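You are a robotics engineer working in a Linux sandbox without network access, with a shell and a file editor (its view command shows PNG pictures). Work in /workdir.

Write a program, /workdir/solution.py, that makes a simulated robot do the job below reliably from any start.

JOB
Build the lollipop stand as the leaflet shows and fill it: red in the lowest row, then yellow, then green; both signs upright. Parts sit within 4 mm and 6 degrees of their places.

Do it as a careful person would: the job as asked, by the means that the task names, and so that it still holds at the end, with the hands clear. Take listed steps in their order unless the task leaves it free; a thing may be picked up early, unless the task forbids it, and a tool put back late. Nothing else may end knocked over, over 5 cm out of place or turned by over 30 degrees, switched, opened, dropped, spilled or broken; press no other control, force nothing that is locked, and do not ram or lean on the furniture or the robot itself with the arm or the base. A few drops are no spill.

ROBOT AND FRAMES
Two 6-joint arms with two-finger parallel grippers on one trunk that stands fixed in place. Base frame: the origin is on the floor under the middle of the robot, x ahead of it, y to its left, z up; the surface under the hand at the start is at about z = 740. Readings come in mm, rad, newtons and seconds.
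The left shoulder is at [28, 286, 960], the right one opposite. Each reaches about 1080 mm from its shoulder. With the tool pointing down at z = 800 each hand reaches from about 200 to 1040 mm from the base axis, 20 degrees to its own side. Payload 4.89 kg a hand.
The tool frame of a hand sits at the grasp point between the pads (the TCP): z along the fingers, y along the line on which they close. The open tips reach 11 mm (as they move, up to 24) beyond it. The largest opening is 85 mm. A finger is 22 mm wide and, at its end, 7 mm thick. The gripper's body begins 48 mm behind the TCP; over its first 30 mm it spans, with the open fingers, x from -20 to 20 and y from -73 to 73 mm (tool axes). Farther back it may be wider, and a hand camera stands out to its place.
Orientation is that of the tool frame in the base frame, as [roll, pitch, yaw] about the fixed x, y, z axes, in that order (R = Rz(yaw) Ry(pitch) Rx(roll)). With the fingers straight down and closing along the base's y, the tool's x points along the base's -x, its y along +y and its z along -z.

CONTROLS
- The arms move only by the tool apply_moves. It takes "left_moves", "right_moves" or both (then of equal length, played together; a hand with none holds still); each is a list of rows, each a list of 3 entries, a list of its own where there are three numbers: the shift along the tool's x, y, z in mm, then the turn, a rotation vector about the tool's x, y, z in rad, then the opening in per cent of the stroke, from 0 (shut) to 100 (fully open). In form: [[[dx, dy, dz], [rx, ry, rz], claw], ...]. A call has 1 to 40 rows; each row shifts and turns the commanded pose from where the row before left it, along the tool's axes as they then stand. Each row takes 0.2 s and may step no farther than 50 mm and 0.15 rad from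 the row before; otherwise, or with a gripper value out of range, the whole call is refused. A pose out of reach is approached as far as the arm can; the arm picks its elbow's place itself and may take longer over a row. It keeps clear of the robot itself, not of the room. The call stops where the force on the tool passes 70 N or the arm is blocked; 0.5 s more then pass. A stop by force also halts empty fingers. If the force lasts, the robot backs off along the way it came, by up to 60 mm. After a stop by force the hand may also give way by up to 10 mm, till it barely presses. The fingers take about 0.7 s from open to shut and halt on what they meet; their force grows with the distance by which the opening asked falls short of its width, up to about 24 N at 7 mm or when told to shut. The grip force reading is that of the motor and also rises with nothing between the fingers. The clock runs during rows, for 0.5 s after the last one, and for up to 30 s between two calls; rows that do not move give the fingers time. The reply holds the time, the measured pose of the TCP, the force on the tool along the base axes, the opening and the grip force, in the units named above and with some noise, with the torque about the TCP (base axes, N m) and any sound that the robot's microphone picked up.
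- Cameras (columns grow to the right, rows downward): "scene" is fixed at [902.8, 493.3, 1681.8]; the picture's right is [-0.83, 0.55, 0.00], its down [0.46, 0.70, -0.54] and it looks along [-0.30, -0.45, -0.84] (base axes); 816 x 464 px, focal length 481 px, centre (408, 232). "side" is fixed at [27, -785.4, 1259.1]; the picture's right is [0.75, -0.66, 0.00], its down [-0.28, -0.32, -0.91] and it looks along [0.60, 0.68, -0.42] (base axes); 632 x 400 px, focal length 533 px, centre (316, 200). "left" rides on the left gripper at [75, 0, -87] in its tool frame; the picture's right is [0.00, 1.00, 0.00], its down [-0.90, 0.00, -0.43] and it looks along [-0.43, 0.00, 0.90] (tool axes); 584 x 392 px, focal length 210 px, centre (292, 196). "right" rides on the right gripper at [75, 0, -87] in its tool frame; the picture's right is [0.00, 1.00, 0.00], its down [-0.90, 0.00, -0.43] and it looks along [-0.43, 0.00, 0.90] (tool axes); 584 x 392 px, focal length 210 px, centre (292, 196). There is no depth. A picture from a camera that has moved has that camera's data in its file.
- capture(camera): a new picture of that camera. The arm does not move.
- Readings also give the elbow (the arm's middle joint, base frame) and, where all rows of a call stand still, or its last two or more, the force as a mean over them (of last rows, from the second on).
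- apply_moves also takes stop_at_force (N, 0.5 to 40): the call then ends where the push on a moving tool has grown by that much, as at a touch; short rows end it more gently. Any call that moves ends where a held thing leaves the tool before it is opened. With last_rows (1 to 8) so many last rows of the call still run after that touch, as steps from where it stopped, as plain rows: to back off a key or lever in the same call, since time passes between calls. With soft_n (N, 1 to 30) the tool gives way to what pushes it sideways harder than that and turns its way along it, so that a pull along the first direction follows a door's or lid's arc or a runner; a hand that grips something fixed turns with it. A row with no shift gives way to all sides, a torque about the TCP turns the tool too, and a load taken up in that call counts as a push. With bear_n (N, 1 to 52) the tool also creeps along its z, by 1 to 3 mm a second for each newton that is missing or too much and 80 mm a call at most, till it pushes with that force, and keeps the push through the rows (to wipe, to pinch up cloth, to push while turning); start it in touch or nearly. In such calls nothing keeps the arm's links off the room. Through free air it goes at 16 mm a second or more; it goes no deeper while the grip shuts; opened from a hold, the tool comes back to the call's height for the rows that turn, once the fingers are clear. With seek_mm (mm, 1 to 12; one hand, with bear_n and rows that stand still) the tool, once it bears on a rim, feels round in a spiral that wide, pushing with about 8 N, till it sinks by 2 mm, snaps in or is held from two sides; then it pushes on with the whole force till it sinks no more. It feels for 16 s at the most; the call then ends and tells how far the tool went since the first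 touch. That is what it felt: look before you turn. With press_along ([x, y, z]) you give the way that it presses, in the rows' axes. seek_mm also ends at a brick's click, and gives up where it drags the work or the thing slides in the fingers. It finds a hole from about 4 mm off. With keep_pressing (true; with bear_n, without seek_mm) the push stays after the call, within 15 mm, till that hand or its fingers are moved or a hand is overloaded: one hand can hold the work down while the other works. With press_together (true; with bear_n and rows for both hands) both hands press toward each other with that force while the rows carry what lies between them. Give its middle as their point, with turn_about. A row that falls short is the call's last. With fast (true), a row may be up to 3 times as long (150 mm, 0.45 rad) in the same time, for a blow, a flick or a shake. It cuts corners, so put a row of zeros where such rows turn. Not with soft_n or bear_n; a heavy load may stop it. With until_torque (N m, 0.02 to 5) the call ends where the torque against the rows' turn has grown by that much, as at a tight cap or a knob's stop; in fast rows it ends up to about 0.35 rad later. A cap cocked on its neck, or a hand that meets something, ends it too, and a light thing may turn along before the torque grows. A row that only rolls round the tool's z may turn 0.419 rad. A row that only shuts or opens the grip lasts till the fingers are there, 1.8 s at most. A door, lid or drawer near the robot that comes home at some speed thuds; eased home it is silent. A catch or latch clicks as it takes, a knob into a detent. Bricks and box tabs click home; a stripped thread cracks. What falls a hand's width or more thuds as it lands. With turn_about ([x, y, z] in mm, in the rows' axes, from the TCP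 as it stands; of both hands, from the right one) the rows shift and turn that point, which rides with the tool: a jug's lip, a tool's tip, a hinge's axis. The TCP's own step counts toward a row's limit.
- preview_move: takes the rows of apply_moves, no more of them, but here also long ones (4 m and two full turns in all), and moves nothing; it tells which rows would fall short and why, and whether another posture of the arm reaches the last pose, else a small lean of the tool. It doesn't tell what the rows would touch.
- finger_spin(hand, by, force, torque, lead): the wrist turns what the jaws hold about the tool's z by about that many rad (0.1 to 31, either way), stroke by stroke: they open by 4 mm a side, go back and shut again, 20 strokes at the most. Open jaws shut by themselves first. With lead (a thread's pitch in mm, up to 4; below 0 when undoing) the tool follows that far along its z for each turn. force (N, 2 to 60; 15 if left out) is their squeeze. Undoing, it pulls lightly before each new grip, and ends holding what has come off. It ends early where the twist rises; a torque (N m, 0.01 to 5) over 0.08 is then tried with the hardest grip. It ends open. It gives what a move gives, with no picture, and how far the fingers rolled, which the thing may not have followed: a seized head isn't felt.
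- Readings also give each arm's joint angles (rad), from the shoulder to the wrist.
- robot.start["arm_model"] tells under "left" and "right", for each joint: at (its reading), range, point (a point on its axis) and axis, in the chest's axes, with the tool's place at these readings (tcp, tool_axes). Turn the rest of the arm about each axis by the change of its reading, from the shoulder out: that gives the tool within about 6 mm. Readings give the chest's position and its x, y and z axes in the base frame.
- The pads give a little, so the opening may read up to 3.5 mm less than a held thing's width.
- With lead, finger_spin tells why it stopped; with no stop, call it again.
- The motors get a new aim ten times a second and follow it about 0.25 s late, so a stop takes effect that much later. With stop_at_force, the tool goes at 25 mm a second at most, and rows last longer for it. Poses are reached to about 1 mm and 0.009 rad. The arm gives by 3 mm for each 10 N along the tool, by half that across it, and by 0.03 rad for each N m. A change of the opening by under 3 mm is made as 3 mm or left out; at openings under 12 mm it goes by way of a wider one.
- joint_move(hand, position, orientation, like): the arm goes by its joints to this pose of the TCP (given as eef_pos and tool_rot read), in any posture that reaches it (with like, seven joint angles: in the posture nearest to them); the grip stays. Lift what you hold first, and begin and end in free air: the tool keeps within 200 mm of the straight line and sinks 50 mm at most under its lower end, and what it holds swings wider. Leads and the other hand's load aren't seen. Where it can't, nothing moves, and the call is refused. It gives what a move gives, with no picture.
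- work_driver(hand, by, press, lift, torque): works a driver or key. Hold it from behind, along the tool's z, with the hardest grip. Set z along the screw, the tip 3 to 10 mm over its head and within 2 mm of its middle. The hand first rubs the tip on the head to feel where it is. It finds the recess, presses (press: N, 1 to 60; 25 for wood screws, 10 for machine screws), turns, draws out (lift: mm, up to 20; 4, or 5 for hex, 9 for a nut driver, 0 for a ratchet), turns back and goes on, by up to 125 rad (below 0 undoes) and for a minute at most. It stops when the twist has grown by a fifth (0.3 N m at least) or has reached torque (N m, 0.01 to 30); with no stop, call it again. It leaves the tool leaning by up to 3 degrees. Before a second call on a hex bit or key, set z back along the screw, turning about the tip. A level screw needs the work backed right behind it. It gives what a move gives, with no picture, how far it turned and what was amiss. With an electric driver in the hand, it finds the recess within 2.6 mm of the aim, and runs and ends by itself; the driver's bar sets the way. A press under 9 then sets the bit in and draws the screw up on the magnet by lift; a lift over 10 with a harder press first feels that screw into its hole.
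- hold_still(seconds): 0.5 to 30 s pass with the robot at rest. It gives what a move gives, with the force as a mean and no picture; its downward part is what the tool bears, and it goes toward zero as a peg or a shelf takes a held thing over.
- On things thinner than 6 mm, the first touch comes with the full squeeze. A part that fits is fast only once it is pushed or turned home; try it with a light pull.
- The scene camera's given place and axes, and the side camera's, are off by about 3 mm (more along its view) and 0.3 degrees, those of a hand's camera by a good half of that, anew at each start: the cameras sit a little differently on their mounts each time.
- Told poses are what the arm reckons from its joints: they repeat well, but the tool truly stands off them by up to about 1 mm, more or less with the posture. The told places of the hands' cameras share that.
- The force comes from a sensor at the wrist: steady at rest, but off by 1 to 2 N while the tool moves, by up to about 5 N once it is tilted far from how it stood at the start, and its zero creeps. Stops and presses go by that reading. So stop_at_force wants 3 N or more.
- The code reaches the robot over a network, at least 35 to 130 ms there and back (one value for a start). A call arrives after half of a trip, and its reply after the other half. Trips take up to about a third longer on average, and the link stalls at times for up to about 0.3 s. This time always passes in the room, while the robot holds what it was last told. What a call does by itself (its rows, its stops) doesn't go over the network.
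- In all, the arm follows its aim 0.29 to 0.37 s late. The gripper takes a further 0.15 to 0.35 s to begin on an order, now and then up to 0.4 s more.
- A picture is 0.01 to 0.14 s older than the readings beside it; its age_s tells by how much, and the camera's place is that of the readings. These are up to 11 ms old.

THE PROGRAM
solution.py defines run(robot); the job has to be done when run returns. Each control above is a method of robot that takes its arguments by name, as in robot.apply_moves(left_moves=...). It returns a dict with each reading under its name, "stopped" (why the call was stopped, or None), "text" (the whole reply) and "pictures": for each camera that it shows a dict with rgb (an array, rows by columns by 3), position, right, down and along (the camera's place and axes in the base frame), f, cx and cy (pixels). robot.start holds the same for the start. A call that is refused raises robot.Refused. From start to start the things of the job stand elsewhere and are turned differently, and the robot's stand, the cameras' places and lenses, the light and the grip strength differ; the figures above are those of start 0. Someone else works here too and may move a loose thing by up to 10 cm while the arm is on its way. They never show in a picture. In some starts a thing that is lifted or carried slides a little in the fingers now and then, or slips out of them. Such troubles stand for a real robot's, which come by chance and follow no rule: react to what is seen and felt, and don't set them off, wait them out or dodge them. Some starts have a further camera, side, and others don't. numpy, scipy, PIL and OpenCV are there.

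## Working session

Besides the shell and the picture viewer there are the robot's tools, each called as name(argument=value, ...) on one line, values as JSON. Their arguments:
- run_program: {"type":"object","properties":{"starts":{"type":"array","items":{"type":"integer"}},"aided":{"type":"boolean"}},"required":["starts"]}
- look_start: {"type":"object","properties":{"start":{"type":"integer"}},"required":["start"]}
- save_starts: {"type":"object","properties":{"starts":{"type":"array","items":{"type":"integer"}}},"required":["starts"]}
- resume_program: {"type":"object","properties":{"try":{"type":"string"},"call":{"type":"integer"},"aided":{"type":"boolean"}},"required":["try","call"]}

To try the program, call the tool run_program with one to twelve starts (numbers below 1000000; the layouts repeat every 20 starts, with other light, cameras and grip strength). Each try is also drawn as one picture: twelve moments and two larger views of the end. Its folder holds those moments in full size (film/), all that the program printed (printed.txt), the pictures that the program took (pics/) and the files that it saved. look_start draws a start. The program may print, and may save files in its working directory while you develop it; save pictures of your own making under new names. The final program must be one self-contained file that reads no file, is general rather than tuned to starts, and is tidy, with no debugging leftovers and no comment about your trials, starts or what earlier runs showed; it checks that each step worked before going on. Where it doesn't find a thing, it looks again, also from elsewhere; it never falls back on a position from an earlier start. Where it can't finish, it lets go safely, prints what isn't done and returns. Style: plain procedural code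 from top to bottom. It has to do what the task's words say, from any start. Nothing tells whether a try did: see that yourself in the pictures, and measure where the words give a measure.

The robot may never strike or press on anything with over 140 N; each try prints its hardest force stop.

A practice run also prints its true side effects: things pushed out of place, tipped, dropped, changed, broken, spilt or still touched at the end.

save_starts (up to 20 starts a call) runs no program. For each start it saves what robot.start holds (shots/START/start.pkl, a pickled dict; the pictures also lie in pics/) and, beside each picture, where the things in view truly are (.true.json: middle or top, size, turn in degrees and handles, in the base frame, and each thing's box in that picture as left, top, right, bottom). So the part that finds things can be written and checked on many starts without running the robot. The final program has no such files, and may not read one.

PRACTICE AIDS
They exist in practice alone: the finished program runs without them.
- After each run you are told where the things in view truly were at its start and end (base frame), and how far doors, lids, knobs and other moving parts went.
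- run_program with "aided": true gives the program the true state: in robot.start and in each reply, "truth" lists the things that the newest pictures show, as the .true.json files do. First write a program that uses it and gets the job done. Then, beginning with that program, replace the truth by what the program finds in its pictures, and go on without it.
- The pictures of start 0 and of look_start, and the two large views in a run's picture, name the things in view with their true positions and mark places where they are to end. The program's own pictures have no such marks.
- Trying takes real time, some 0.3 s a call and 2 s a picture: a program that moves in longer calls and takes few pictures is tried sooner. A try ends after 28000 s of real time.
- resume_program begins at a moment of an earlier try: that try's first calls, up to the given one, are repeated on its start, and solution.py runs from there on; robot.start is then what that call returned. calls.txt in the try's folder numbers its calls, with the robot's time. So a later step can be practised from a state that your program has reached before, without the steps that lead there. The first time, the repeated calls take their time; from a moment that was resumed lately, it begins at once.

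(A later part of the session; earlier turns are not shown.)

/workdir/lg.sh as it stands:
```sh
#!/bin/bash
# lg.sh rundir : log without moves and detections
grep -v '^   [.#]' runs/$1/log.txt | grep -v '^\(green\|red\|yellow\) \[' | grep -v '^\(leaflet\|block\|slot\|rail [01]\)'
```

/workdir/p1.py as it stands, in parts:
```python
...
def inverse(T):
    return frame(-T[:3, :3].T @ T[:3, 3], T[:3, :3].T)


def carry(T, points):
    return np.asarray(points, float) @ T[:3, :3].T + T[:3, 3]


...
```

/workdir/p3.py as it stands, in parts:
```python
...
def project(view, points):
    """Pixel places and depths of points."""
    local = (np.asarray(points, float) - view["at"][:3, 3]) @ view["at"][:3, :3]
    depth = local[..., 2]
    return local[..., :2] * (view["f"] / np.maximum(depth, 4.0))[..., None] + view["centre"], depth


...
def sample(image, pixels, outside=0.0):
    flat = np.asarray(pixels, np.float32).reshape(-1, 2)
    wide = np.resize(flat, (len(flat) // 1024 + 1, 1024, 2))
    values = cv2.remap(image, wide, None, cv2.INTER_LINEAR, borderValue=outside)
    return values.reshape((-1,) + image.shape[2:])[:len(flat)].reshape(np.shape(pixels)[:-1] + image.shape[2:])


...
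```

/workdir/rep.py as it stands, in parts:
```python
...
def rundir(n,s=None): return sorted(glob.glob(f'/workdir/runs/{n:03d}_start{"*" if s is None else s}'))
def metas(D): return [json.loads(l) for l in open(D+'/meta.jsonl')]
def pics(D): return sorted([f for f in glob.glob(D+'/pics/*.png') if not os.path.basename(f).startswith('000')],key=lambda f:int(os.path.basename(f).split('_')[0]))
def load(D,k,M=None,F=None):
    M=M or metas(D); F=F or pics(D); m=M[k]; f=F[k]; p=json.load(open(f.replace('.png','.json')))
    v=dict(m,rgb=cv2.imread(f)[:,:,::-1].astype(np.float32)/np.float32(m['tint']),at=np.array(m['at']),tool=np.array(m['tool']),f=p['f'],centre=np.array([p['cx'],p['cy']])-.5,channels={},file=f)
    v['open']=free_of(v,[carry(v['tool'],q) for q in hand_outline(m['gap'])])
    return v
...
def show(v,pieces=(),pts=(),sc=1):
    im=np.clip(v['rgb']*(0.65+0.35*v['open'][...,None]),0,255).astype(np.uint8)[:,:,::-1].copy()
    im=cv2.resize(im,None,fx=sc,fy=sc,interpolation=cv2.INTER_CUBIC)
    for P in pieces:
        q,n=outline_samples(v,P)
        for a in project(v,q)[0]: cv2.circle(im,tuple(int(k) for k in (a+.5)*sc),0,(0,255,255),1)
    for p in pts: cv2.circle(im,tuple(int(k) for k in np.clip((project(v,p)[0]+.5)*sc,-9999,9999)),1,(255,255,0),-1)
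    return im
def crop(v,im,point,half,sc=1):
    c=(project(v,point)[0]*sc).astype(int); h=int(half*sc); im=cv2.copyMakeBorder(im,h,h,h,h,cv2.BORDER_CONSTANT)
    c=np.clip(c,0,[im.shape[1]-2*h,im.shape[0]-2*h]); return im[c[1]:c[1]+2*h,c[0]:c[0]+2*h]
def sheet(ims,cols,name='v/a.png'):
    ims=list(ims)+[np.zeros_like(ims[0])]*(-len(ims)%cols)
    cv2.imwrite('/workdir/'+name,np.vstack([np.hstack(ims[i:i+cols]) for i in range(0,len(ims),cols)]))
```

run_program(starts=[1,2,3,4,5,6,7,8], aided=true)

```text
start 1: the program ran to its end; ended at 1302 s after 647 calls; force stops 0; side effects: none; picture: runs/022_start1/film.png
truly, at the start (base frame, mm): stand base middle [600.0, 35.0, 749.0], turned -90.0 degrees; stepped cheek middle [820.0, 385.0, 826.0], turned -89.0 degrees; stepped cheek middle [774.0, 385.0, 826.0], turned -89.0 degrees; price plate middle [776.0, 260.0, 767.0], turned -89.0 degrees; pink sign middle [865.0, 346.0, 793.0], turned -89.0 degrees; white rail middle [448.0, 305.0, 752.0], turned -78.0 degrees; strawberry lollipop middle [608.0, -450.0, 748.0], turned 117.0 degrees; strawberry lollipop middle [441.0, 80.0, 748.0], turned 144.0 degrees; strawberry lollipop middle [359.0, -102.0, 748.0], turned 80.0 degrees; strawberry lollipop middle [744.0, -307.0, 748.0], turned 120.0 degrees; white rail middle [558.0, 311.0, 752.0], turned -81.0 degrees; lemon lollipop middle [465.0, -165.0, 748.0], turned -176.0 degrees; lemon lollipop middle [372.0, -238.0, 748.0], turned 106.0 degrees; lemon lollipop middle [720.0, -188.0, 748.0], turned 175.0 degrees; lemon lollipop middle [645.0, -129.0, 748.0], turned 89.0 degrees; white rail middle [663.0, 310.0, 752.0], turned -67.0 degrees
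truly, at the end (base frame, mm): stand base middle [600.0, 35.0, 749.0], turned -90.0 degrees; stepped cheek middle [610.0, 135.0, 826.0], turned 0.0 degrees; stepped cheek middle [610.0, -65.0, 826.0], turned 0.0 degrees; price plate middle [519.0, 35.0, 767.0], turned -90.0 degrees; pink sign middle [869.0, 346.0, 793.0], turned -89.0 degrees; white rail middle [642.0, 35.0, 831.0], turned -90.0 degrees; strawberry lollipop middle [608.0, -450.0, 748.0], turned 117.0 degrees; strawberry lollipop middle [441.0, 80.0, 748.0], turned 144.0 degrees; strawberry lollipop middle [359.0, -102.0, 748.0], turned 80.0 degrees; strawberry lollipop middle [744.0, -307.0, 748.0], turned 120.0 degrees; white rail middle [600.0, 34.0, 807.0], turned -90.0 degrees; lemon lollipop middle [598.0, -37.0, 845.0], turned 75.0 degrees; lemon lollipop middle [598.0, 13.0, 845.0], turned 75.0 degrees; lemon lollipop middle [598.0, 60.0, 845.0], turned 74.0 degrees; lemon lollipop middle [645.0, -129.0, 748.0], turned 89.0 degrees; white rail middle [558.0, 34.0, 783.0], turned -90.0 degrees
green lollipop 4: it slipped out of the fingers
yellow lollipop 3: no grasp is free
yellow lollipop 3: no grasp is free
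yellow lollipop 4: no grasp is free
yellow lollipop 4: no grasp is free
yellow lollipop 4: no grasp is free
yellow lollipop 4: no grasp is free
yellow lollipop 4: no grasp is free
yellow lollipop 4: no grasp is free
Not done: yellow lollipop 4, and the steps after it.

start 2: the program ran to its end; ended at 1145 s after 568 calls; force stops 0; side effects: none; picture: runs/022_start2/film.png
truly, at the start (base frame, mm): stand base middle [707.0, 101.0, 749.0], turned -87.0 degrees; stepped cheek middle [871.0, 426.0, 826.0], turned -91.0 degrees; stepped cheek middle [825.0, 427.0, 826.0], turned -91.0 degrees; price plate middle [824.0, 302.0, 767.0], turned -91.0 degrees; pink sign middle [915.0, 385.0, 793.0], turned -91.0 degrees; white rail middle [639.0, 395.0, 752.0], turned 86.0 degrees; strawberry lollipop middle [869.0, -273.0, 748.0], turned -37.0 degrees; strawberry lollipop middle [755.0, -69.0, 748.0], turned -74.0 degrees; strawberry lollipop middle [603.0, -378.0, 748.0], turned -144.0 degrees; strawberry lollipop middle [869.0, -198.0, 748.0], turned 128.0 degrees; white rail middle [753.0, 367.0, 752.0], turned 97.0 degrees; lemon lollipop middle [484.0, 52.0, 748.0], turned -15.0 degrees; lemon lollipop middle [862.0, 47.0, 748.0], turned 72.0 degrees; lemon lollipop middle [715.0, -404.0, 748.0], turned 112.0 degrees; lemon lollipop middle [730.0, -298.0, 764.0], turned -75.0 degrees; white rail middle [459.0, 419.0, 752.0], turned 59.0 degrees
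truly, at the end (base frame, mm): stand base middle [707.0, 101.0, 749.0], turned -87.0 degrees; stepped cheek middle [711.0, 201.0, 826.0], turned 3.0 degrees; stepped cheek middle [721.0, 1.0, 826.0], turned 3.0 degrees; price plate middle [626.0, 97.0, 767.0], turned -87.0 degrees; pink sign middle [777.0, 104.0, 923.0], turned -87.0 degrees; white rail middle [748.0, 103.0, 831.0], turned 93.0 degrees; strawberry lollipop middle [668.0, 73.0, 821.0], turned 78.0 degrees; strawberry lollipop middle [658.0, 167.0, 821.0], turned 78.0 degrees; strawberry lollipop middle [666.0, 27.0, 821.0], turned 78.0 degrees; strawberry lollipop middle [664.0, 121.0, 821.0], turned 108.0 degrees; white rail middle [706.0, 100.0, 807.0], turned 93.0 degrees; lemon lollipop middle [707.0, 33.0, 845.0], turned 108.0 degrees; lemon lollipop middle [700.0, 171.0, 845.0], turned 78.0 degrees; lemon lollipop middle [705.0, 79.0, 845.0], turned 107.0 degrees; lemon lollipop middle [703.0, 125.0, 845.0], turned -135.0 degrees; white rail middle [664.0, 98.0, 783.0], turned 93.0 degrees
looking over the table: there is no clear way
The stand is built and filled.

start 3: the program ran to its end; ended at 1287 s after 610 calls; force stops 0; side effects: none; picture: runs/022_start3/film.png
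truly, at the start (base frame, mm): stand base middle [474.0, 105.0, 749.0], turned -167.0 degrees; stepped cheek middle [782.0, 434.0, 826.0], turned -110.0 degrees; stepped cheek middle [739.0, 450.0, 826.0], turned -110.0 degrees; price plate middle [696.0, 332.0, 767.0], turned -110.0 degrees; pink sign middle [810.0, 382.0, 793.0], turned -110.0 degrees; white rail middle [450.0, 415.0, 752.0], turned -75.0 degrees; strawberry lollipop middle [581.0, -373.0, 748.0], turned 105.0 degrees; strawberry lollipop middle [712.0, 66.0, 748.0], turned -150.0 degrees; strawberry lollipop middle [482.0, -161.0, 748.0], turned -126.0 degrees; strawberry lollipop middle [762.0, -215.0, 748.0], turned -129.0 degrees; white rail middle [539.0, 395.0, 752.0], turned -85.0 degrees; lemon lollipop middle [490.0, -342.0, 748.0], turned -87.0 degrees; lemon lollipop middle [768.0, 189.0, 748.0], turned -64.0 degrees; lemon lollipop middle [541.0, -63.0, 748.0], turned -98.0 degrees; lemon lollipop middle [727.0, -41.0, 748.0], turned 101.0 degrees; white rail middle [602.0, 425.0, 752.0], turned -95.0 degrees
truly, at the end (base frame, mm): stand base middle [474.0, 105.0, 749.0], turned -167.0 degrees; stepped cheek middle [574.0, 118.0, 826.0], turned -77.0 degrees; stepped cheek middle [379.0, 74.0, 826.0], turned -77.0 degrees; price plate middle [457.0, 183.0, 767.0], turned -167.0 degrees; pink sign middle [491.0, 35.0, 923.0], turned -167.0 degrees; white rail middle [484.0, 65.0, 831.0], turned -167.0 degrees; strawberry lollipop middle [532.0, 163.0, 821.0], turned 28.0 degrees; strawberry lollipop middle [444.0, 144.0, 821.0], turned 29.0 degrees; strawberry lollipop middle [400.0, 129.0, 821.0], turned -32.0 degrees; strawberry lollipop middle [486.0, 153.0, 821.0], turned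 -2.0 degrees; white rail middle [465.0, 146.0, 783.0], turned -167.0 degrees; lemon lollipop middle [544.0, 123.0, 845.0], turned -2.0 degrees; lemon lollipop middle [409.0, 92.0, 845.0], turned -16.0 degrees; lemon lollipop middle [499.0, 113.0, 845.0], turned -1.0 degrees; lemon lollipop middle [450.0, 101.0, 845.0], turned -3.0 degrees; white rail middle [475.0, 105.0, 807.0], turned -167.0 degrees
green lollipop 3: it does not stand in its hole
The stand is built and filled.

start 4: the program ran to its end; ended at 700 s after 306 calls; force stops 0; side effects: none; picture: runs/022_start4/film.png
truly, at the start (base frame, mm): stand base middle [750.0, 35.0, 749.0], turned -90.0 degrees; stepped cheek middle [919.0, 401.0, 826.0], turned -75.0 degrees; stepped cheek middle [875.0, 389.0, 826.0], turned -75.0 degrees; price plate middle [907.0, 268.0, 767.0], turned -75.0 degrees; pink sign middle [972.0, 373.0, 793.0], turned -75.0 degrees; white rail middle [525.0, 297.0, 752.0], turned -59.0 degrees; strawberry lollipop middle [600.0, -18.0, 748.0], turned -88.0 degrees; strawberry lollipop middle [596.0, -257.0, 748.0], turned -5.0 degrees; strawberry lollipop middle [860.0, -203.0, 748.0], turned 32.0 degrees; strawberry lollipop middle [690.0, -133.0, 748.0], turned -44.0 degrees; white rail middle [727.0, 297.0, 752.0], turned -86.0 degrees; lemon lollipop middle [858.0, -436.0, 748.0], turned -87.0 degrees; lemon lollipop middle [922.0, -94.0, 748.0], turned -135.0 degrees; lemon lollipop middle [508.0, -94.0, 748.0], turned 153.0 degrees; lemon lollipop middle [932.0, -198.0, 748.0], turned 42.0 degrees; white rail middle [792.0, 373.0, 752.0], turned 96.0 degrees
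truly, at the end (base frame, mm): stand base middle [750.0, 35.0, 749.0], turned -90.0 degrees; stepped cheek middle [758.0, 135.0, 826.0], turned 0.0 degrees; stepped cheek middle [759.0, -64.0, 826.0], turned 0.0 degrees; price plate middle [677.0, 44.0, 779.0], turned -89.0 degrees; pink sign middle [972.0, 373.0, 793.0], turned -75.0 degrees; white rail middle [525.0, 297.0, 752.0], turned -59.0 degrees; strawberry lollipop middle [600.0, -18.0, 748.0], turned -88.0 degrees; strawberry lollipop middle [596.0, -257.0, 748.0], turned -5.0 degrees; strawberry lollipop middle [860.0, -203.0, 748.0], turned 32.0 degrees; strawberry lollipop middle [690.0, -133.0, 748.0], turned -44.0 degrees; white rail middle [727.0, 297.0, 752.0], turned -86.0 degrees; lemon lollipop middle [858.0, -436.0, 748.0], turned -87.0 degrees; lemon lollipop middle [922.0, -94.0, 748.0], turned -135.0 degrees; lemon lollipop middle [508.0, -94.0, 748.0], turned 153.0 degrees; lemon lollipop middle [932.0, -198.0, 748.0], turned 42.0 degrees; white rail middle [792.0, 373.0, 752.0], turned 96.0 degrees
the price plate: it slipped out of the fingers
the price plate: it is not where it should be
the price plate: it is not where it should be
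the price plate: it is not where it should be
the price plate: it is not where it should be
the price plate: it is not where it should be
Not done: the price plate, and the steps after it.

start 5: the program ran to its end; ended at 789 s after 337 calls; force stops 0; side effects: none; picture: runs/022_start5/film.png
truly, at the start (base frame, mm): stand base middle [600.0, -15.0, 749.0], turned -90.0 degrees; stepped cheek middle [751.0, 349.0, 826.0], turned -100.0 degrees; stepped cheek middle [706.0, 357.0, 826.0], turned -100.0 degrees; price plate middle [685.0, 234.0, 767.0], turned -100.0 degrees; pink sign middle [788.0, 302.0, 793.0], turned -100.0 degrees; white rail middle [388.0, 129.0, 752.0], turned 65.0 degrees; strawberry lollipop middle [417.0, -46.0, 748.0], turned 89.0 degrees; strawberry lollipop middle [763.0, -248.0, 748.0], turned 78.0 degrees; strawberry lollipop middle [748.0, -285.0, 748.0], turned 26.0 degrees; strawberry lollipop middle [488.0, -196.0, 748.0], turned 6.0 degrees; white rail middle [534.0, 244.0, 752.0], turned -88.0 degrees; lemon lollipop middle [397.0, -125.0, 748.0], turned 76.0 degrees; lemon lollipop middle [757.0, -49.0, 748.0], turned 26.0 degrees; lemon lollipop middle [775.0, -164.0, 748.0], turned 7.0 degrees; lemon lollipop middle [395.0, -198.0, 748.0], turned -54.0 degrees; white rail middle [599.0, 268.0, 752.0], turned -90.0 degrees
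truly, at the end (base frame, mm): stand base middle [600.0, -15.0, 749.0], turned -90.0 degrees; stepped cheek middle [608.0, 85.0, 826.0], turned 0.0 degrees; stepped cheek middle [609.0, -115.0, 826.0], turned 0.0 degrees; price plate middle [519.0, -15.0, 767.0], turned -90.0 degrees; pink sign middle [788.0, 302.0, 793.0], turned -100.0 degrees; white rail middle [454.0, 57.0, 752.0], turned 97.0 degrees; strawberry lollipop middle [388.0, -42.0, 748.0], turned 87.0 degrees; strawberry lollipop middle [763.0, -248.0, 748.0], turned 78.0 degrees; strawberry lollipop middle [748.0, -285.0, 748.0], turned 26.0 degrees; strawberry lollipop middle [488.0, -196.0, 748.0], turned 6.0 degrees; white rail middle [599.0, -15.0, 807.0], turned -90.0 degrees; lemon lollipop middle [397.0, -125.0, 748.0], turned 76.0 degrees; lemon lollipop middle [757.0, -49.0, 748.0], turned 26.0 degrees; lemon lollipop middle [775.0, -164.0, 748.0], turned 7.0 degrees; lemon lollipop middle [395.0, -198.0, 748.0], turned -54.0 degrees; white rail middle [556.0, -14.0, 783.0], turned -90.0 degrees
a rail: it slipped out of the fingers
a rail: no grasp is free
a rail: no grasp is free
a rail: no grasp is free
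a rail: no grasp is free
a rail: no grasp is free
a rail: no grasp is free
Not done: a rail, and the steps after it.

start 6: the program ran to its end; ended at 1283 s after 595 calls; force stops 0; side effects: none; picture: runs/022_start6/film.png
truly, at the start (base frame, mm): stand base middle [650.0, -115.0, 749.0], turned -90.0 degrees; stepped cheek middle [875.0, 226.0, 826.0], turned -117.0 degrees; stepped cheek middle [834.0, 247.0, 826.0], turned -117.0 degrees; price plate middle [777.0, 136.0, 767.0], turned -117.0 degrees; pink sign middle [896.0, 170.0, 793.0], turned -117.0 degrees; white rail middle [408.0, 222.0, 752.0], turned -56.0 degrees; strawberry lollipop middle [764.0, -299.0, 748.0], turned 13.0 degrees; strawberry lollipop middle [443.0, -264.0, 748.0], turned -41.0 degrees; strawberry lollipop middle [789.0, -439.0, 748.0], turned 116.0 degrees; strawberry lollipop middle [685.0, -609.0, 748.0], turned -103.0 degrees; white rail middle [526.0, 148.0, 752.0], turned -85.0 degrees; lemon lollipop middle [434.0, -386.0, 748.0], turned 45.0 degrees; lemon lollipop middle [805.0, -13.0, 748.0], turned 85.0 degrees; lemon lollipop middle [630.0, -273.0, 748.0], turned 83.0 degrees; lemon lollipop middle [461.0, -170.0, 748.0], turned -137.0 degrees; white rail middle [665.0, 172.0, 752.0], turned -102.0 degrees
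truly, at the end (base frame, mm): stand base middle [650.0, -115.0, 749.0], turned -90.0 degrees; stepped cheek middle [659.0, -15.0, 826.0], turned 0.0 degrees; stepped cheek middle [659.0, -215.0, 826.0], turned 0.0 degrees; price plate middle [569.0, -115.0, 767.0], turned -90.0 degrees; pink sign middle [896.0, 170.0, 793.0], turned -117.0 degrees; white rail middle [650.0, -116.0, 807.0], turned -90.0 degrees; strawberry lollipop middle [764.0, -303.0, 748.0], turned 13.0 degrees; strawberry lollipop middle [443.0, -264.0, 748.0], turned -41.0 degrees; strawberry lollipop middle [789.0, -439.0, 748.0], turned 116.0 degrees; strawberry lollipop middle [685.0, -609.0, 748.0], turned -103.0 degrees; white rail middle [608.0, -116.0, 783.0], turned -90.0 degrees; lemon lollipop middle [652.0, -184.0, 845.0], turned 105.0 degrees; lemon lollipop middle [647.0, -93.0, 845.0], turned 75.0 degrees; lemon lollipop middle [751.0, -253.0, 748.0], turned 63.0 degrees; lemon lollipop middle [647.0, -137.0, 845.0], turned 75.0 degrees; white rail middle [691.0, -116.0, 831.0], turned -90.0 degrees
a rail: it slipped out of the fingers
yellow lollipop 4: it is not where it was seen
yellow lollipop 4: it slipped out of the fingers
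yellow lollipop 4: no grasp is free
yellow lollipop 4: the fingers met something on their way
yellow lollipop 4: the fingers met something on their way
yellow lollipop 4: the fingers did not close on it
Not done: yellow lollipop 4, and the steps after it.

start 7: the program ran to its end; ended at 775 s after 347 calls; force stops 0; side effects: none; picture: runs/022_start7/film.png
truly, at the start (base frame, mm): stand base middle [483.0, -86.0, 749.0], turned 155.0 degrees; stepped cheek middle [814.0, 255.0, 826.0], turned -98.0 degrees; stepped cheek middle [768.0, 262.0, 826.0], turned -98.0 degrees; price plate middle [750.0, 138.0, 767.0], turned -98.0 degrees; pink sign middle [851.0, 210.0, 793.0], turned -98.0 degrees; white rail middle [428.0, 194.0, 752.0], turned 109.0 degrees; strawberry lollipop middle [737.0, -86.0, 748.0], turned 155.0 degrees; strawberry lollipop middle [557.0, -492.0, 748.0], turned 154.0 degrees; strawberry lollipop middle [631.0, -541.0, 748.0], turned 78.0 degrees; strawberry lollipop middle [652.0, -489.0, 748.0], turned 101.0 degrees; white rail middle [569.0, 239.0, 752.0], turned -84.0 degrees; lemon lollipop middle [758.0, -313.0, 748.0], turned 155.0 degrees; lemon lollipop middle [799.0, -99.0, 748.0], turned -86.0 degrees; lemon lollipop middle [559.0, -355.0, 748.0], turned 173.0 degrees; lemon lollipop middle [429.0, -367.0, 748.0], turned -139.0 degrees; white rail middle [678.0, 271.0, 752.0], turned -87.0 degrees
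truly, at the end (base frame, mm): stand base middle [483.0, -86.0, 749.0], turned 155.0 degrees; stepped cheek middle [570.0, -135.0, 826.0], turned -115.0 degrees; stepped cheek middle [388.0, -52.0, 826.0], turned -115.0 degrees; price plate middle [517.0, -12.0, 767.0], turned -25.0 degrees; pink sign middle [851.0, 210.0, 793.0], turned -98.0 degrees; white rail middle [484.0, -85.0, 807.0], turned -25.0 degrees; strawberry lollipop middle [737.0, -86.0, 748.0], turned 155.0 degrees; strawberry lollipop middle [557.0, -492.0, 748.0], turned 154.0 degrees; strawberry lollipop middle [631.0, -541.0, 748.0], turned 78.0 degrees; strawberry lollipop middle [652.0, -489.0, 748.0], turned 101.0 degrees; white rail middle [519.0, 231.0, 752.0], turned -81.0 degrees; lemon lollipop middle [758.0, -313.0, 748.0], turned 155.0 degrees; lemon lollipop middle [799.0, -99.0, 748.0], turned -86.0 degrees; lemon lollipop middle [559.0, -355.0, 748.0], turned 173.0 degrees; lemon lollipop middle [429.0, -367.0, 748.0], turned -139.0 degrees; white rail middle [501.0, -46.0, 783.0], turned 156.0 degrees
a rail: it slipped out of the fingers
a rail: no grasp is free
a rail: no grasp is free
a rail: no grasp is free
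a rail: no grasp is free
a rail: no grasp is free
a rail: no grasp is free
Not done: a rail, and the steps after it.

start 8: the program ran to its end; ended at 1004 s after 438 calls; force stops 0; side effects: none; picture: runs/022_start8/film.png
truly, at the start (base frame, mm): stand base middle [632.0, -41.0, 749.0], turned -88.0 degrees; stepped cheek middle [873.0, 251.0, 826.0], turned -112.0 degrees; stepped cheek middle [831.0, 268.0, 826.0], turned -112.0 degrees; price plate middle [784.0, 153.0, 767.0], turned -112.0 degrees; pink sign middle [899.0, 198.0, 793.0], turned -112.0 degrees; white rail middle [481.0, 302.0, 752.0], turned -87.0 degrees; strawberry lollipop middle [409.0, -154.0, 748.0], turned -41.0 degrees; strawberry lollipop middle [722.0, -195.0, 748.0], turned 99.0 degrees; strawberry lollipop middle [426.0, -270.0, 748.0], turned 40.0 degrees; strawberry lollipop middle [727.0, -491.0, 748.0], turned 164.0 degrees; white rail middle [491.0, 19.0, 752.0], turned 84.0 degrees; lemon lollipop middle [493.0, -461.0, 748.0], turned -1.0 degrees; lemon lollipop middle [533.0, -299.0, 768.0], turned 81.0 degrees; lemon lollipop middle [657.0, -506.0, 748.0], turned 34.0 degrees; lemon lollipop middle [703.0, -246.0, 752.0], turned -93.0 degrees; white rail middle [667.0, 294.0, 752.0], turned 64.0 degrees
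truly, at the end (base frame, mm): stand base middle [632.0, -41.0, 749.0], turned -88.0 degrees; stepped cheek middle [638.0, 59.0, 826.0], turned 2.0 degrees; stepped cheek middle [645.0, -141.0, 826.0], turned 2.0 degrees; price plate middle [551.0, -43.0, 767.0], turned -88.0 degrees; pink sign middle [896.0, 199.0, 794.0], turned -112.0 degrees; white rail middle [632.0, -41.0, 807.0], turned -88.0 degrees; strawberry lollipop middle [409.0, -154.0, 748.0], turned -41.0 degrees; strawberry lollipop middle [722.0, -195.0, 748.0], turned 99.0 degrees; strawberry lollipop middle [426.0, -270.0, 748.0], turned 40.0 degrees; strawberry lollipop middle [727.0, -491.0, 748.0], turned 164.0 degrees; white rail middle [589.0, -42.0, 783.0], turned 92.0 degrees; lemon lollipop middle [493.0, -461.0, 748.0], turned -1.0 degrees; lemon lollipop middle [533.0, -299.0, 768.0], turned 81.0 degrees; lemon lollipop middle [657.0, -506.0, 748.0], turned 34.0 degrees; lemon lollipop middle [703.0, -246.0, 752.0], turned -93.0 degrees; white rail middle [666.0, 295.0, 752.0], turned 63.0 degrees
a rail: there is no clear way
a rail: there is no clear way
a rail: there is no clear way
a rail: there is no clear way
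a rail: there is no clear way
a rail: there is no clear way
Not done: a rail, and the steps after it.
```

```bash
cd /workdir; for s in 1 4 5 6 7; do echo "--- $s"; grep -B5 'slipped' runs/022_start$s/log.txt | cut -c1-250 | sed 's/err\[[^]]*\]//'; done
```

```text
--- 1
   .344 r t688 n1  at[592.6 237.  767.8]  F[0.1, 0.1, 1.3] gap25.2  
   .345 r t690 n6  at[592.8 237.3 812.4]  F[1.0, -0.6, 0.3] gap25.2  
   #346 picture 88 plant<fill_hole
held 0.95 0.98 [-4.   1.1 15.5] [-0.1  1.1 -0.5  0.  -0.6  0. ] 
   .347 r t692 n33  at[603.9 213.1 979.4]  F[0.6, 0.0, 0.9] gap0.0 stopped in row 10 (right hand): the held thing left the tool; the commanded pose is now the measured one 
!!!!! green lollipop 4 it slipped out of the fingers
--- 4
   .135 l t282 n1 {'stop_at_force': 8} at[905.7 268.2 836.8]  F[-0.2, -0.1, 0.4] gap19.9  
   .136 l t285 n6 {'stop_at_force': 8} at[906.2 268.2 789.7]  F[-0.2, -0.1, 0.9] gap19.9  
   .137 l t286 n1  at[906.4 268.2 789.8]  F[0.8, 0.2, 1.0] gap4.0  
   .138 l t288 n7  at[906.2 268.3 839.7]  F[0.7, 0.7, -0.8] gap4.0  
   .139 l t292 n18  at[668.4  35.  959.5]  F[-0.1, -0.2, 0.9] gap0.0 stopped in row 16 (left hand): the held thing left the tool; the commanded pose is now the measured one 
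!!!!! the price plate it slipped out of the fingers
--- 5
   .196 l t426 n1 {'stop_at_force': 8} at[387.3 129.2 812.5]  F[0.5, 0.2, 0.2] gap40.3  
   .197 l t428 n6 {'stop_at_force': 8} at[387.8 129.6 767.5]  F[0.7, -0.1, 0.4] gap40.3  
   .198 l t430 n1  at[387.8 129.6 767.4]  F[0.5, -0.3, 0.3] gap23.9  
   .199 l t432 n7  at[387.4 129.8 817.4]  F[0.6, 0.2, -0.8] gap23.9  
   .200 l t434 n7  at[581.6  -3.  871.6]  F[0.5, 0.3, -0.5] gap0.0 stopped in row 7 (left hand): the held thing left the tool; the commanded pose is now the measured one 
!!!!! a rail it slipped out of the fingers
--- 6
   .161 l t372 n29  at[664.  172.1 837.1]  F[0.4, -0.8, 0.8] gap40.0  
   .162 l t373 n1 {'stop_at_force': 8} at[665.2 171.7 812. ]  F[0.7, -0.4, 0.6] gap40.0  
   .163 l t376 n6 {'stop_at_force': 8} at[665.  171.4 766.7]  F[0.2, -0.4, 0.8] gap40.0  
   .164 l t377 n1  at[665.1 171.4 766.9]  F[0.5, -0.5, 0.8] gap24.0  
   .165 l t379 n7  at[664.9 171.7 815.6]  F[0.2, -0.3, 0.3] gap0.0 stopped in row 7 (left hand): the held thing left the tool; the commanded pose is now the measured one 
!!!!! a rail it slipped out of the fingers
--
pre 0.97 0.92 [-0.7  0.5  0.5  0.  -0.9  0. ] truth[ 0.3 -0.8  2. ]t81
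   .468 r t1004 n1 {'stop_at_force': 8} at[ 659.2 -299.3  819.9]  F[0.2, -0.8, 0.5] gap40.0  
   .469 r t1006 n6 {'stop_at_force': 8} at[ 660.4 -285.1  776.4]  F[-0.1, -0.1, 0.8] gap40.0  
   .470 r t1008 n1  at[ 660.6 -285.3  777. ]  F[0.1, -0.7, 2.7] gap24.4  
   .471 r t1010 n6  at[ 659.2 -284.7  820.5]  F[-0.2, -0.1, 0.4] gap20.4  
!!!!! yellow lollipop 4 it slipped out of the fingers
--- 7
   .181 l t390 n1 {'stop_at_force': 8} at[569.1 238.8 811.7]  F[0.2, 0.3, 0.3] gap40.0  
   .182 l t393 n6 {'stop_at_force': 8} at[568.5 239.3 766.2]  F[0.2, 0.0, 0.4] gap40.0  
   .183 l t394 n1  at[568.5 239.3 766.2]  F[0.1, 0.0, 0.1] gap24.0  
   .184 l t396 n7  at[568.3 239.4 816.5]  F[0.2, 0.0, -0.6] gap24.0  
   .185 l t398 n19  at[556.8 191.4 860.2]  F[0.4, 0.4, 0.1] gap0.0 stopped in row 4 (left hand): the held thing left the tool; the commanded pose is now the measured one 
!!!!! a rail it slipped out of the fingers
```

```bash
cd /workdir
cat > t8.py <<'EOF'
exec(open('rep.py').read())
ims=[]
for s,p in ((1,(645,-129,750)),(6,(751,-253,750)),(8,(666,295,750)),(5,(454,57,750)),(7,(519,231,750)),(4,(677,44,770))):
    D=rundir(22,s)[0]; M=metas(D); F=pics(D)
    ks=[k for k,m in enumerate(M) if m['who'].startswith('survey')][-6:]
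    V=[load(D,k,M,F) for k in ks]; p=np.array(p,float)
    V.sort(key=lambda v:np.linalg.norm(v['at'][:2,3]-p[:2])+999*(sample(v['open'],project(v,p)[0])<.9))
    ims.append(crop(V[0],show(V[0],sc=2),p,100,2))
sheet(ims,3)
EOF
python t8.py; ./lg.sh 022_start6 | sed -n '/== yellow lollipop 4/,$p' | grep -v '^hole\|^base\|^rack' | cut -c1-150;  ./lg.sh 022_start8 | tail -5 | cut -c1-150; ./lg.sh 022_start3 | grep -B7 -A3 '!!!' | cut -c1-150
```

```text
===== yellow lollipop 4
way right yellow 4 1.2 [ 20.2  -3.9  -7.8  57.6 -56.2 -97.2] 40 [ 660.9 -277.9  752.5]
pre 0.95 0.85 [-7.4  7.   6.3  2.  -0.   0. ] truth[ 6.3 -6.6 -3.4]t81
!!!!! yellow lollipop 4 it is not where it was seen
way right yellow 1 0.1 [ 24.4  -7.9  -4.2 -65.  -54.1  53. ] 40 [ 660.8 -278.1  752.5]
pre 0.97 0.92 [-0.7  0.5  0.5  0.  -0.9  0. ] truth[ 0.3 -0.8  2. ]t81
!!!!! yellow lollipop 4 it slipped out of the fingers
!!!!! yellow lollipop 4 no grasp is free
way right yellow 1 0.5 [  18.    10.4   46.7  100.6   27.  -117.8] 20 [ 720.1 -254.3  754.5]
pre 0.94 0.84 [-0.1 -1.3 -0.  -0.8 -4.   0. ] truth[-2.1  0.4  0.6]t81
!!!!! yellow lollipop 4 the fingers met something on their way
way right yellow 1 0.4 [  20.7    0.    41.6 -137.9   -0.   115.7] 13 [ 720.5 -254.4  754.4]
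pre 0.95 0.92 [-6.4 -1.2  0.2 -0.2 -3.7  0. ] truth[ 4.5  0.5 -0.4]t81
!!!!! yellow lollipop 4 the fingers met something on their way
way right yellow 1 0.1 [ 24.1   5.5  -8.1 -39.8 -67.4  74.4] 40 [ 720.3 -254.3  754.3]
pre 0.92 0.81 [-0.2 -0.6 -0.4 -0.2 -3.8 -0. ] truth[-1.5  0.   0.7]t81
!!!!! yellow lollipop 4 the fingers did not close on it
rack 0.65 [852. 212. 740.   0.   0. -21.]
base 3 0.78 [ 0.6  0.6  0.   0.   0.  -0.1] truth[0. 0. 0.]t0
fit rail 3 8 [665.3 296.  740.2  -0.1   0.1  63.2] truth[ 0.3 -0.6 -0.7]t0
way left rail 3 7.0 [ -0.   -0.   26.5   0.  180.    0. ] 40
!!!!! a rail there is no clear way
way right green 3 4.2 [ 15.4   0.   -5.1   0.  -61.    0. ] 40 [ 737.5 -304.1  752.5]
pre 0.97 0.93 [ 0.   0.3 -0.2 -0.5 -1.3 -0. ] 
held 0.96 0.92 [-3.2  0.3 15.2] [ 0.1  0.3 -0.5  0.1 -0.5 -0. ] 
hover 0.71 0.76 [ 0.   0.1 -0.3 -0.  -0.   0. ] 
rings 2 [-1.6 -0.6  0.   0.   0.  -0.3]
left 0 0 0.5
stands 0.67 0.4 [-0.2  1.1 -1.9 -0.   0.   0. ] 
!!!!! green lollipop 3 it does not stand in its hole
base 6 0.96 [ 0.4 -0.4  0.   0.   0.   0.2] truth[ 0.5 -0.4  0. ]t0
rack 0.63 [768. 396. 740.   0.   0. -21.]
hole green lollipop 1 0.89 0.0 [1.6 1.2 0.6 0.  0.  0. ] 
```

View /workdir/v/a.png

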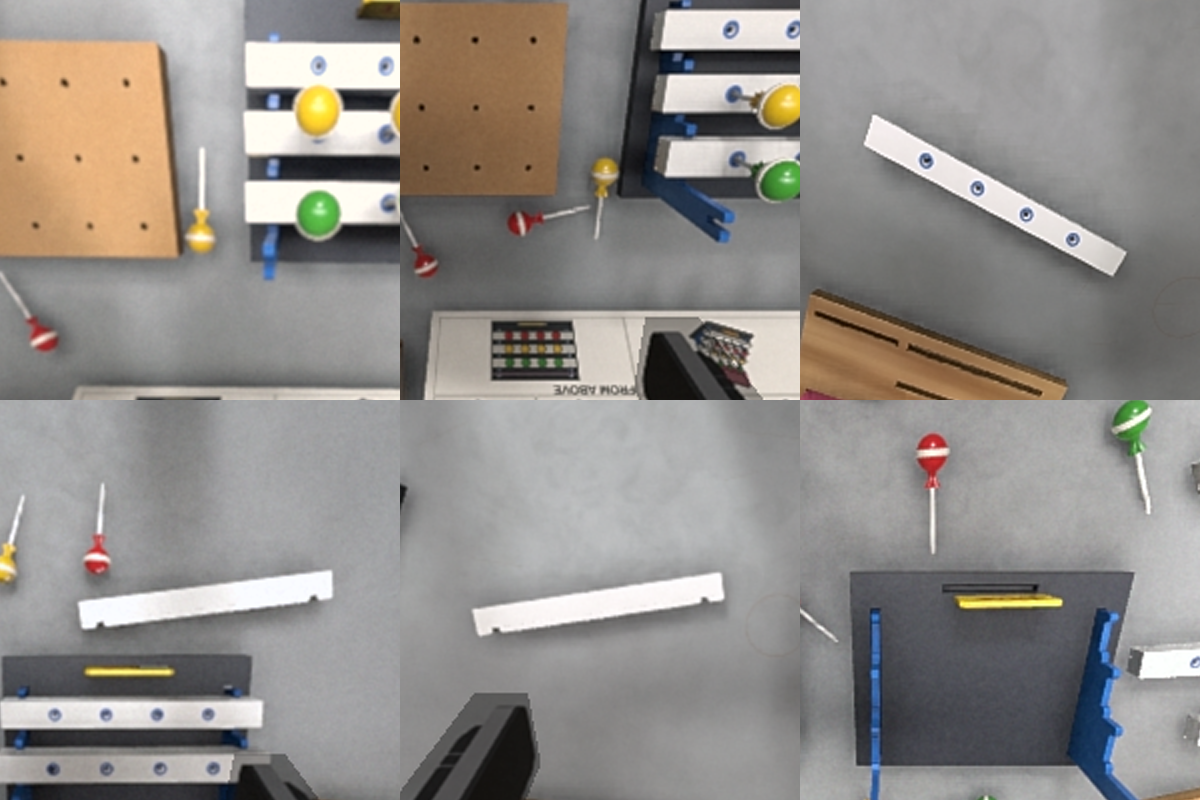

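```bash
cd /workdir && cat > t8.py <<'EOF'
exec(open('rep.py').read())
D=rundir(22,2)[0]; M=metas(D); F=pics(D)
def rect(v,T,hx,h,sc):
    x,z=np.meshgrid(np.arange(-hx-8,hx+8,1/sc),np.arange(h+8,-8,-1/sc)); s=np.sign(carry(inverse(T),v['at'][:3,3])[1])
    return np.clip(sample(v['rgb'],project(v,carry(T,np.stack([-s*x,0*x+2*s,z],-1)))[0]),0,255)[:,:,::-1].astype(np.uint8)
ks=[k for k,m in enumerate(M) if m['who']=='look<measure']
A=[];B=[]
for k in ks:
    m=M[k]
    if len(m['seats'])==2 and m['things']['plate'][1][3]<200 and len(A)<2: v=load(D,k,M,F); A.append(rect(v,np.array(M[k+4]['things']['plate']),40,42,4))
    if len(m['seats'])==18 and m['things']['sign'][2][3]>800 and len(B)<4: v=load(D,k,M,F); B.append(rect(v,np.array(M[-1]['things']['sign']),118,95,2))
ks=[k for k,m in enumerate(M) if m['who'].startswith('survey')][-6:]
V=[load(D,k,M,F) for k in ks]
x,y=np.meshgrid(np.arange(1200,100,-3.),np.arange(1100,-1100,-3.),indexing='ij'); P=np.stack([x,y,0*x+740],-1)
st=[]
for v in V:
    px,d=project(v,P); ok=(sample(v['open'],px)>.99)&(d>30); im=sample(v['rgb'],px); im[~ok]=np.nan; st.append(im)
o=np.nan_to_num(np.nanmedian(st,0)).clip(0,255).astype(np.uint8)[:,:,::-1].copy()
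for X in range(200,1200,100): cv2.putText(o,str(X),(0,int((1200-X)/3)),0,.35,(0,255,255))
for Y in range(-1000,1100,200): cv2.putText(o,str(Y),(int((1100-Y)/3),10),0,.35,(0,255,255))
W=np.zeros((830,1140,3),np.uint8); W[:232,:768]=np.hstack(A); W[235:457,:1008]=np.hstack([B[0],B[2]]); W[460:460+o.shape[0],:o.shape[1]]=o
cv2.imwrite('v/a.png',W); print({k:np.array(a)[:2,3] for k,a in M[20]['things'].items() if k in('block','leaflet','base')})
EOF
python t8.py 2>&1 | tail -3
```

```text
/workdir/t8.py:18: RuntimeWarning: All-NaN slice encountered
  o=np.nan_to_num(np.nanmedian(st,0)).clip(0,255).astype(np.uint8)[:,:,::-1].copy()
{'leaflet': array([932.,  20.]), 'base': array([706.7,  99.6]), 'block': array([ 712.2, -196.6])}
```

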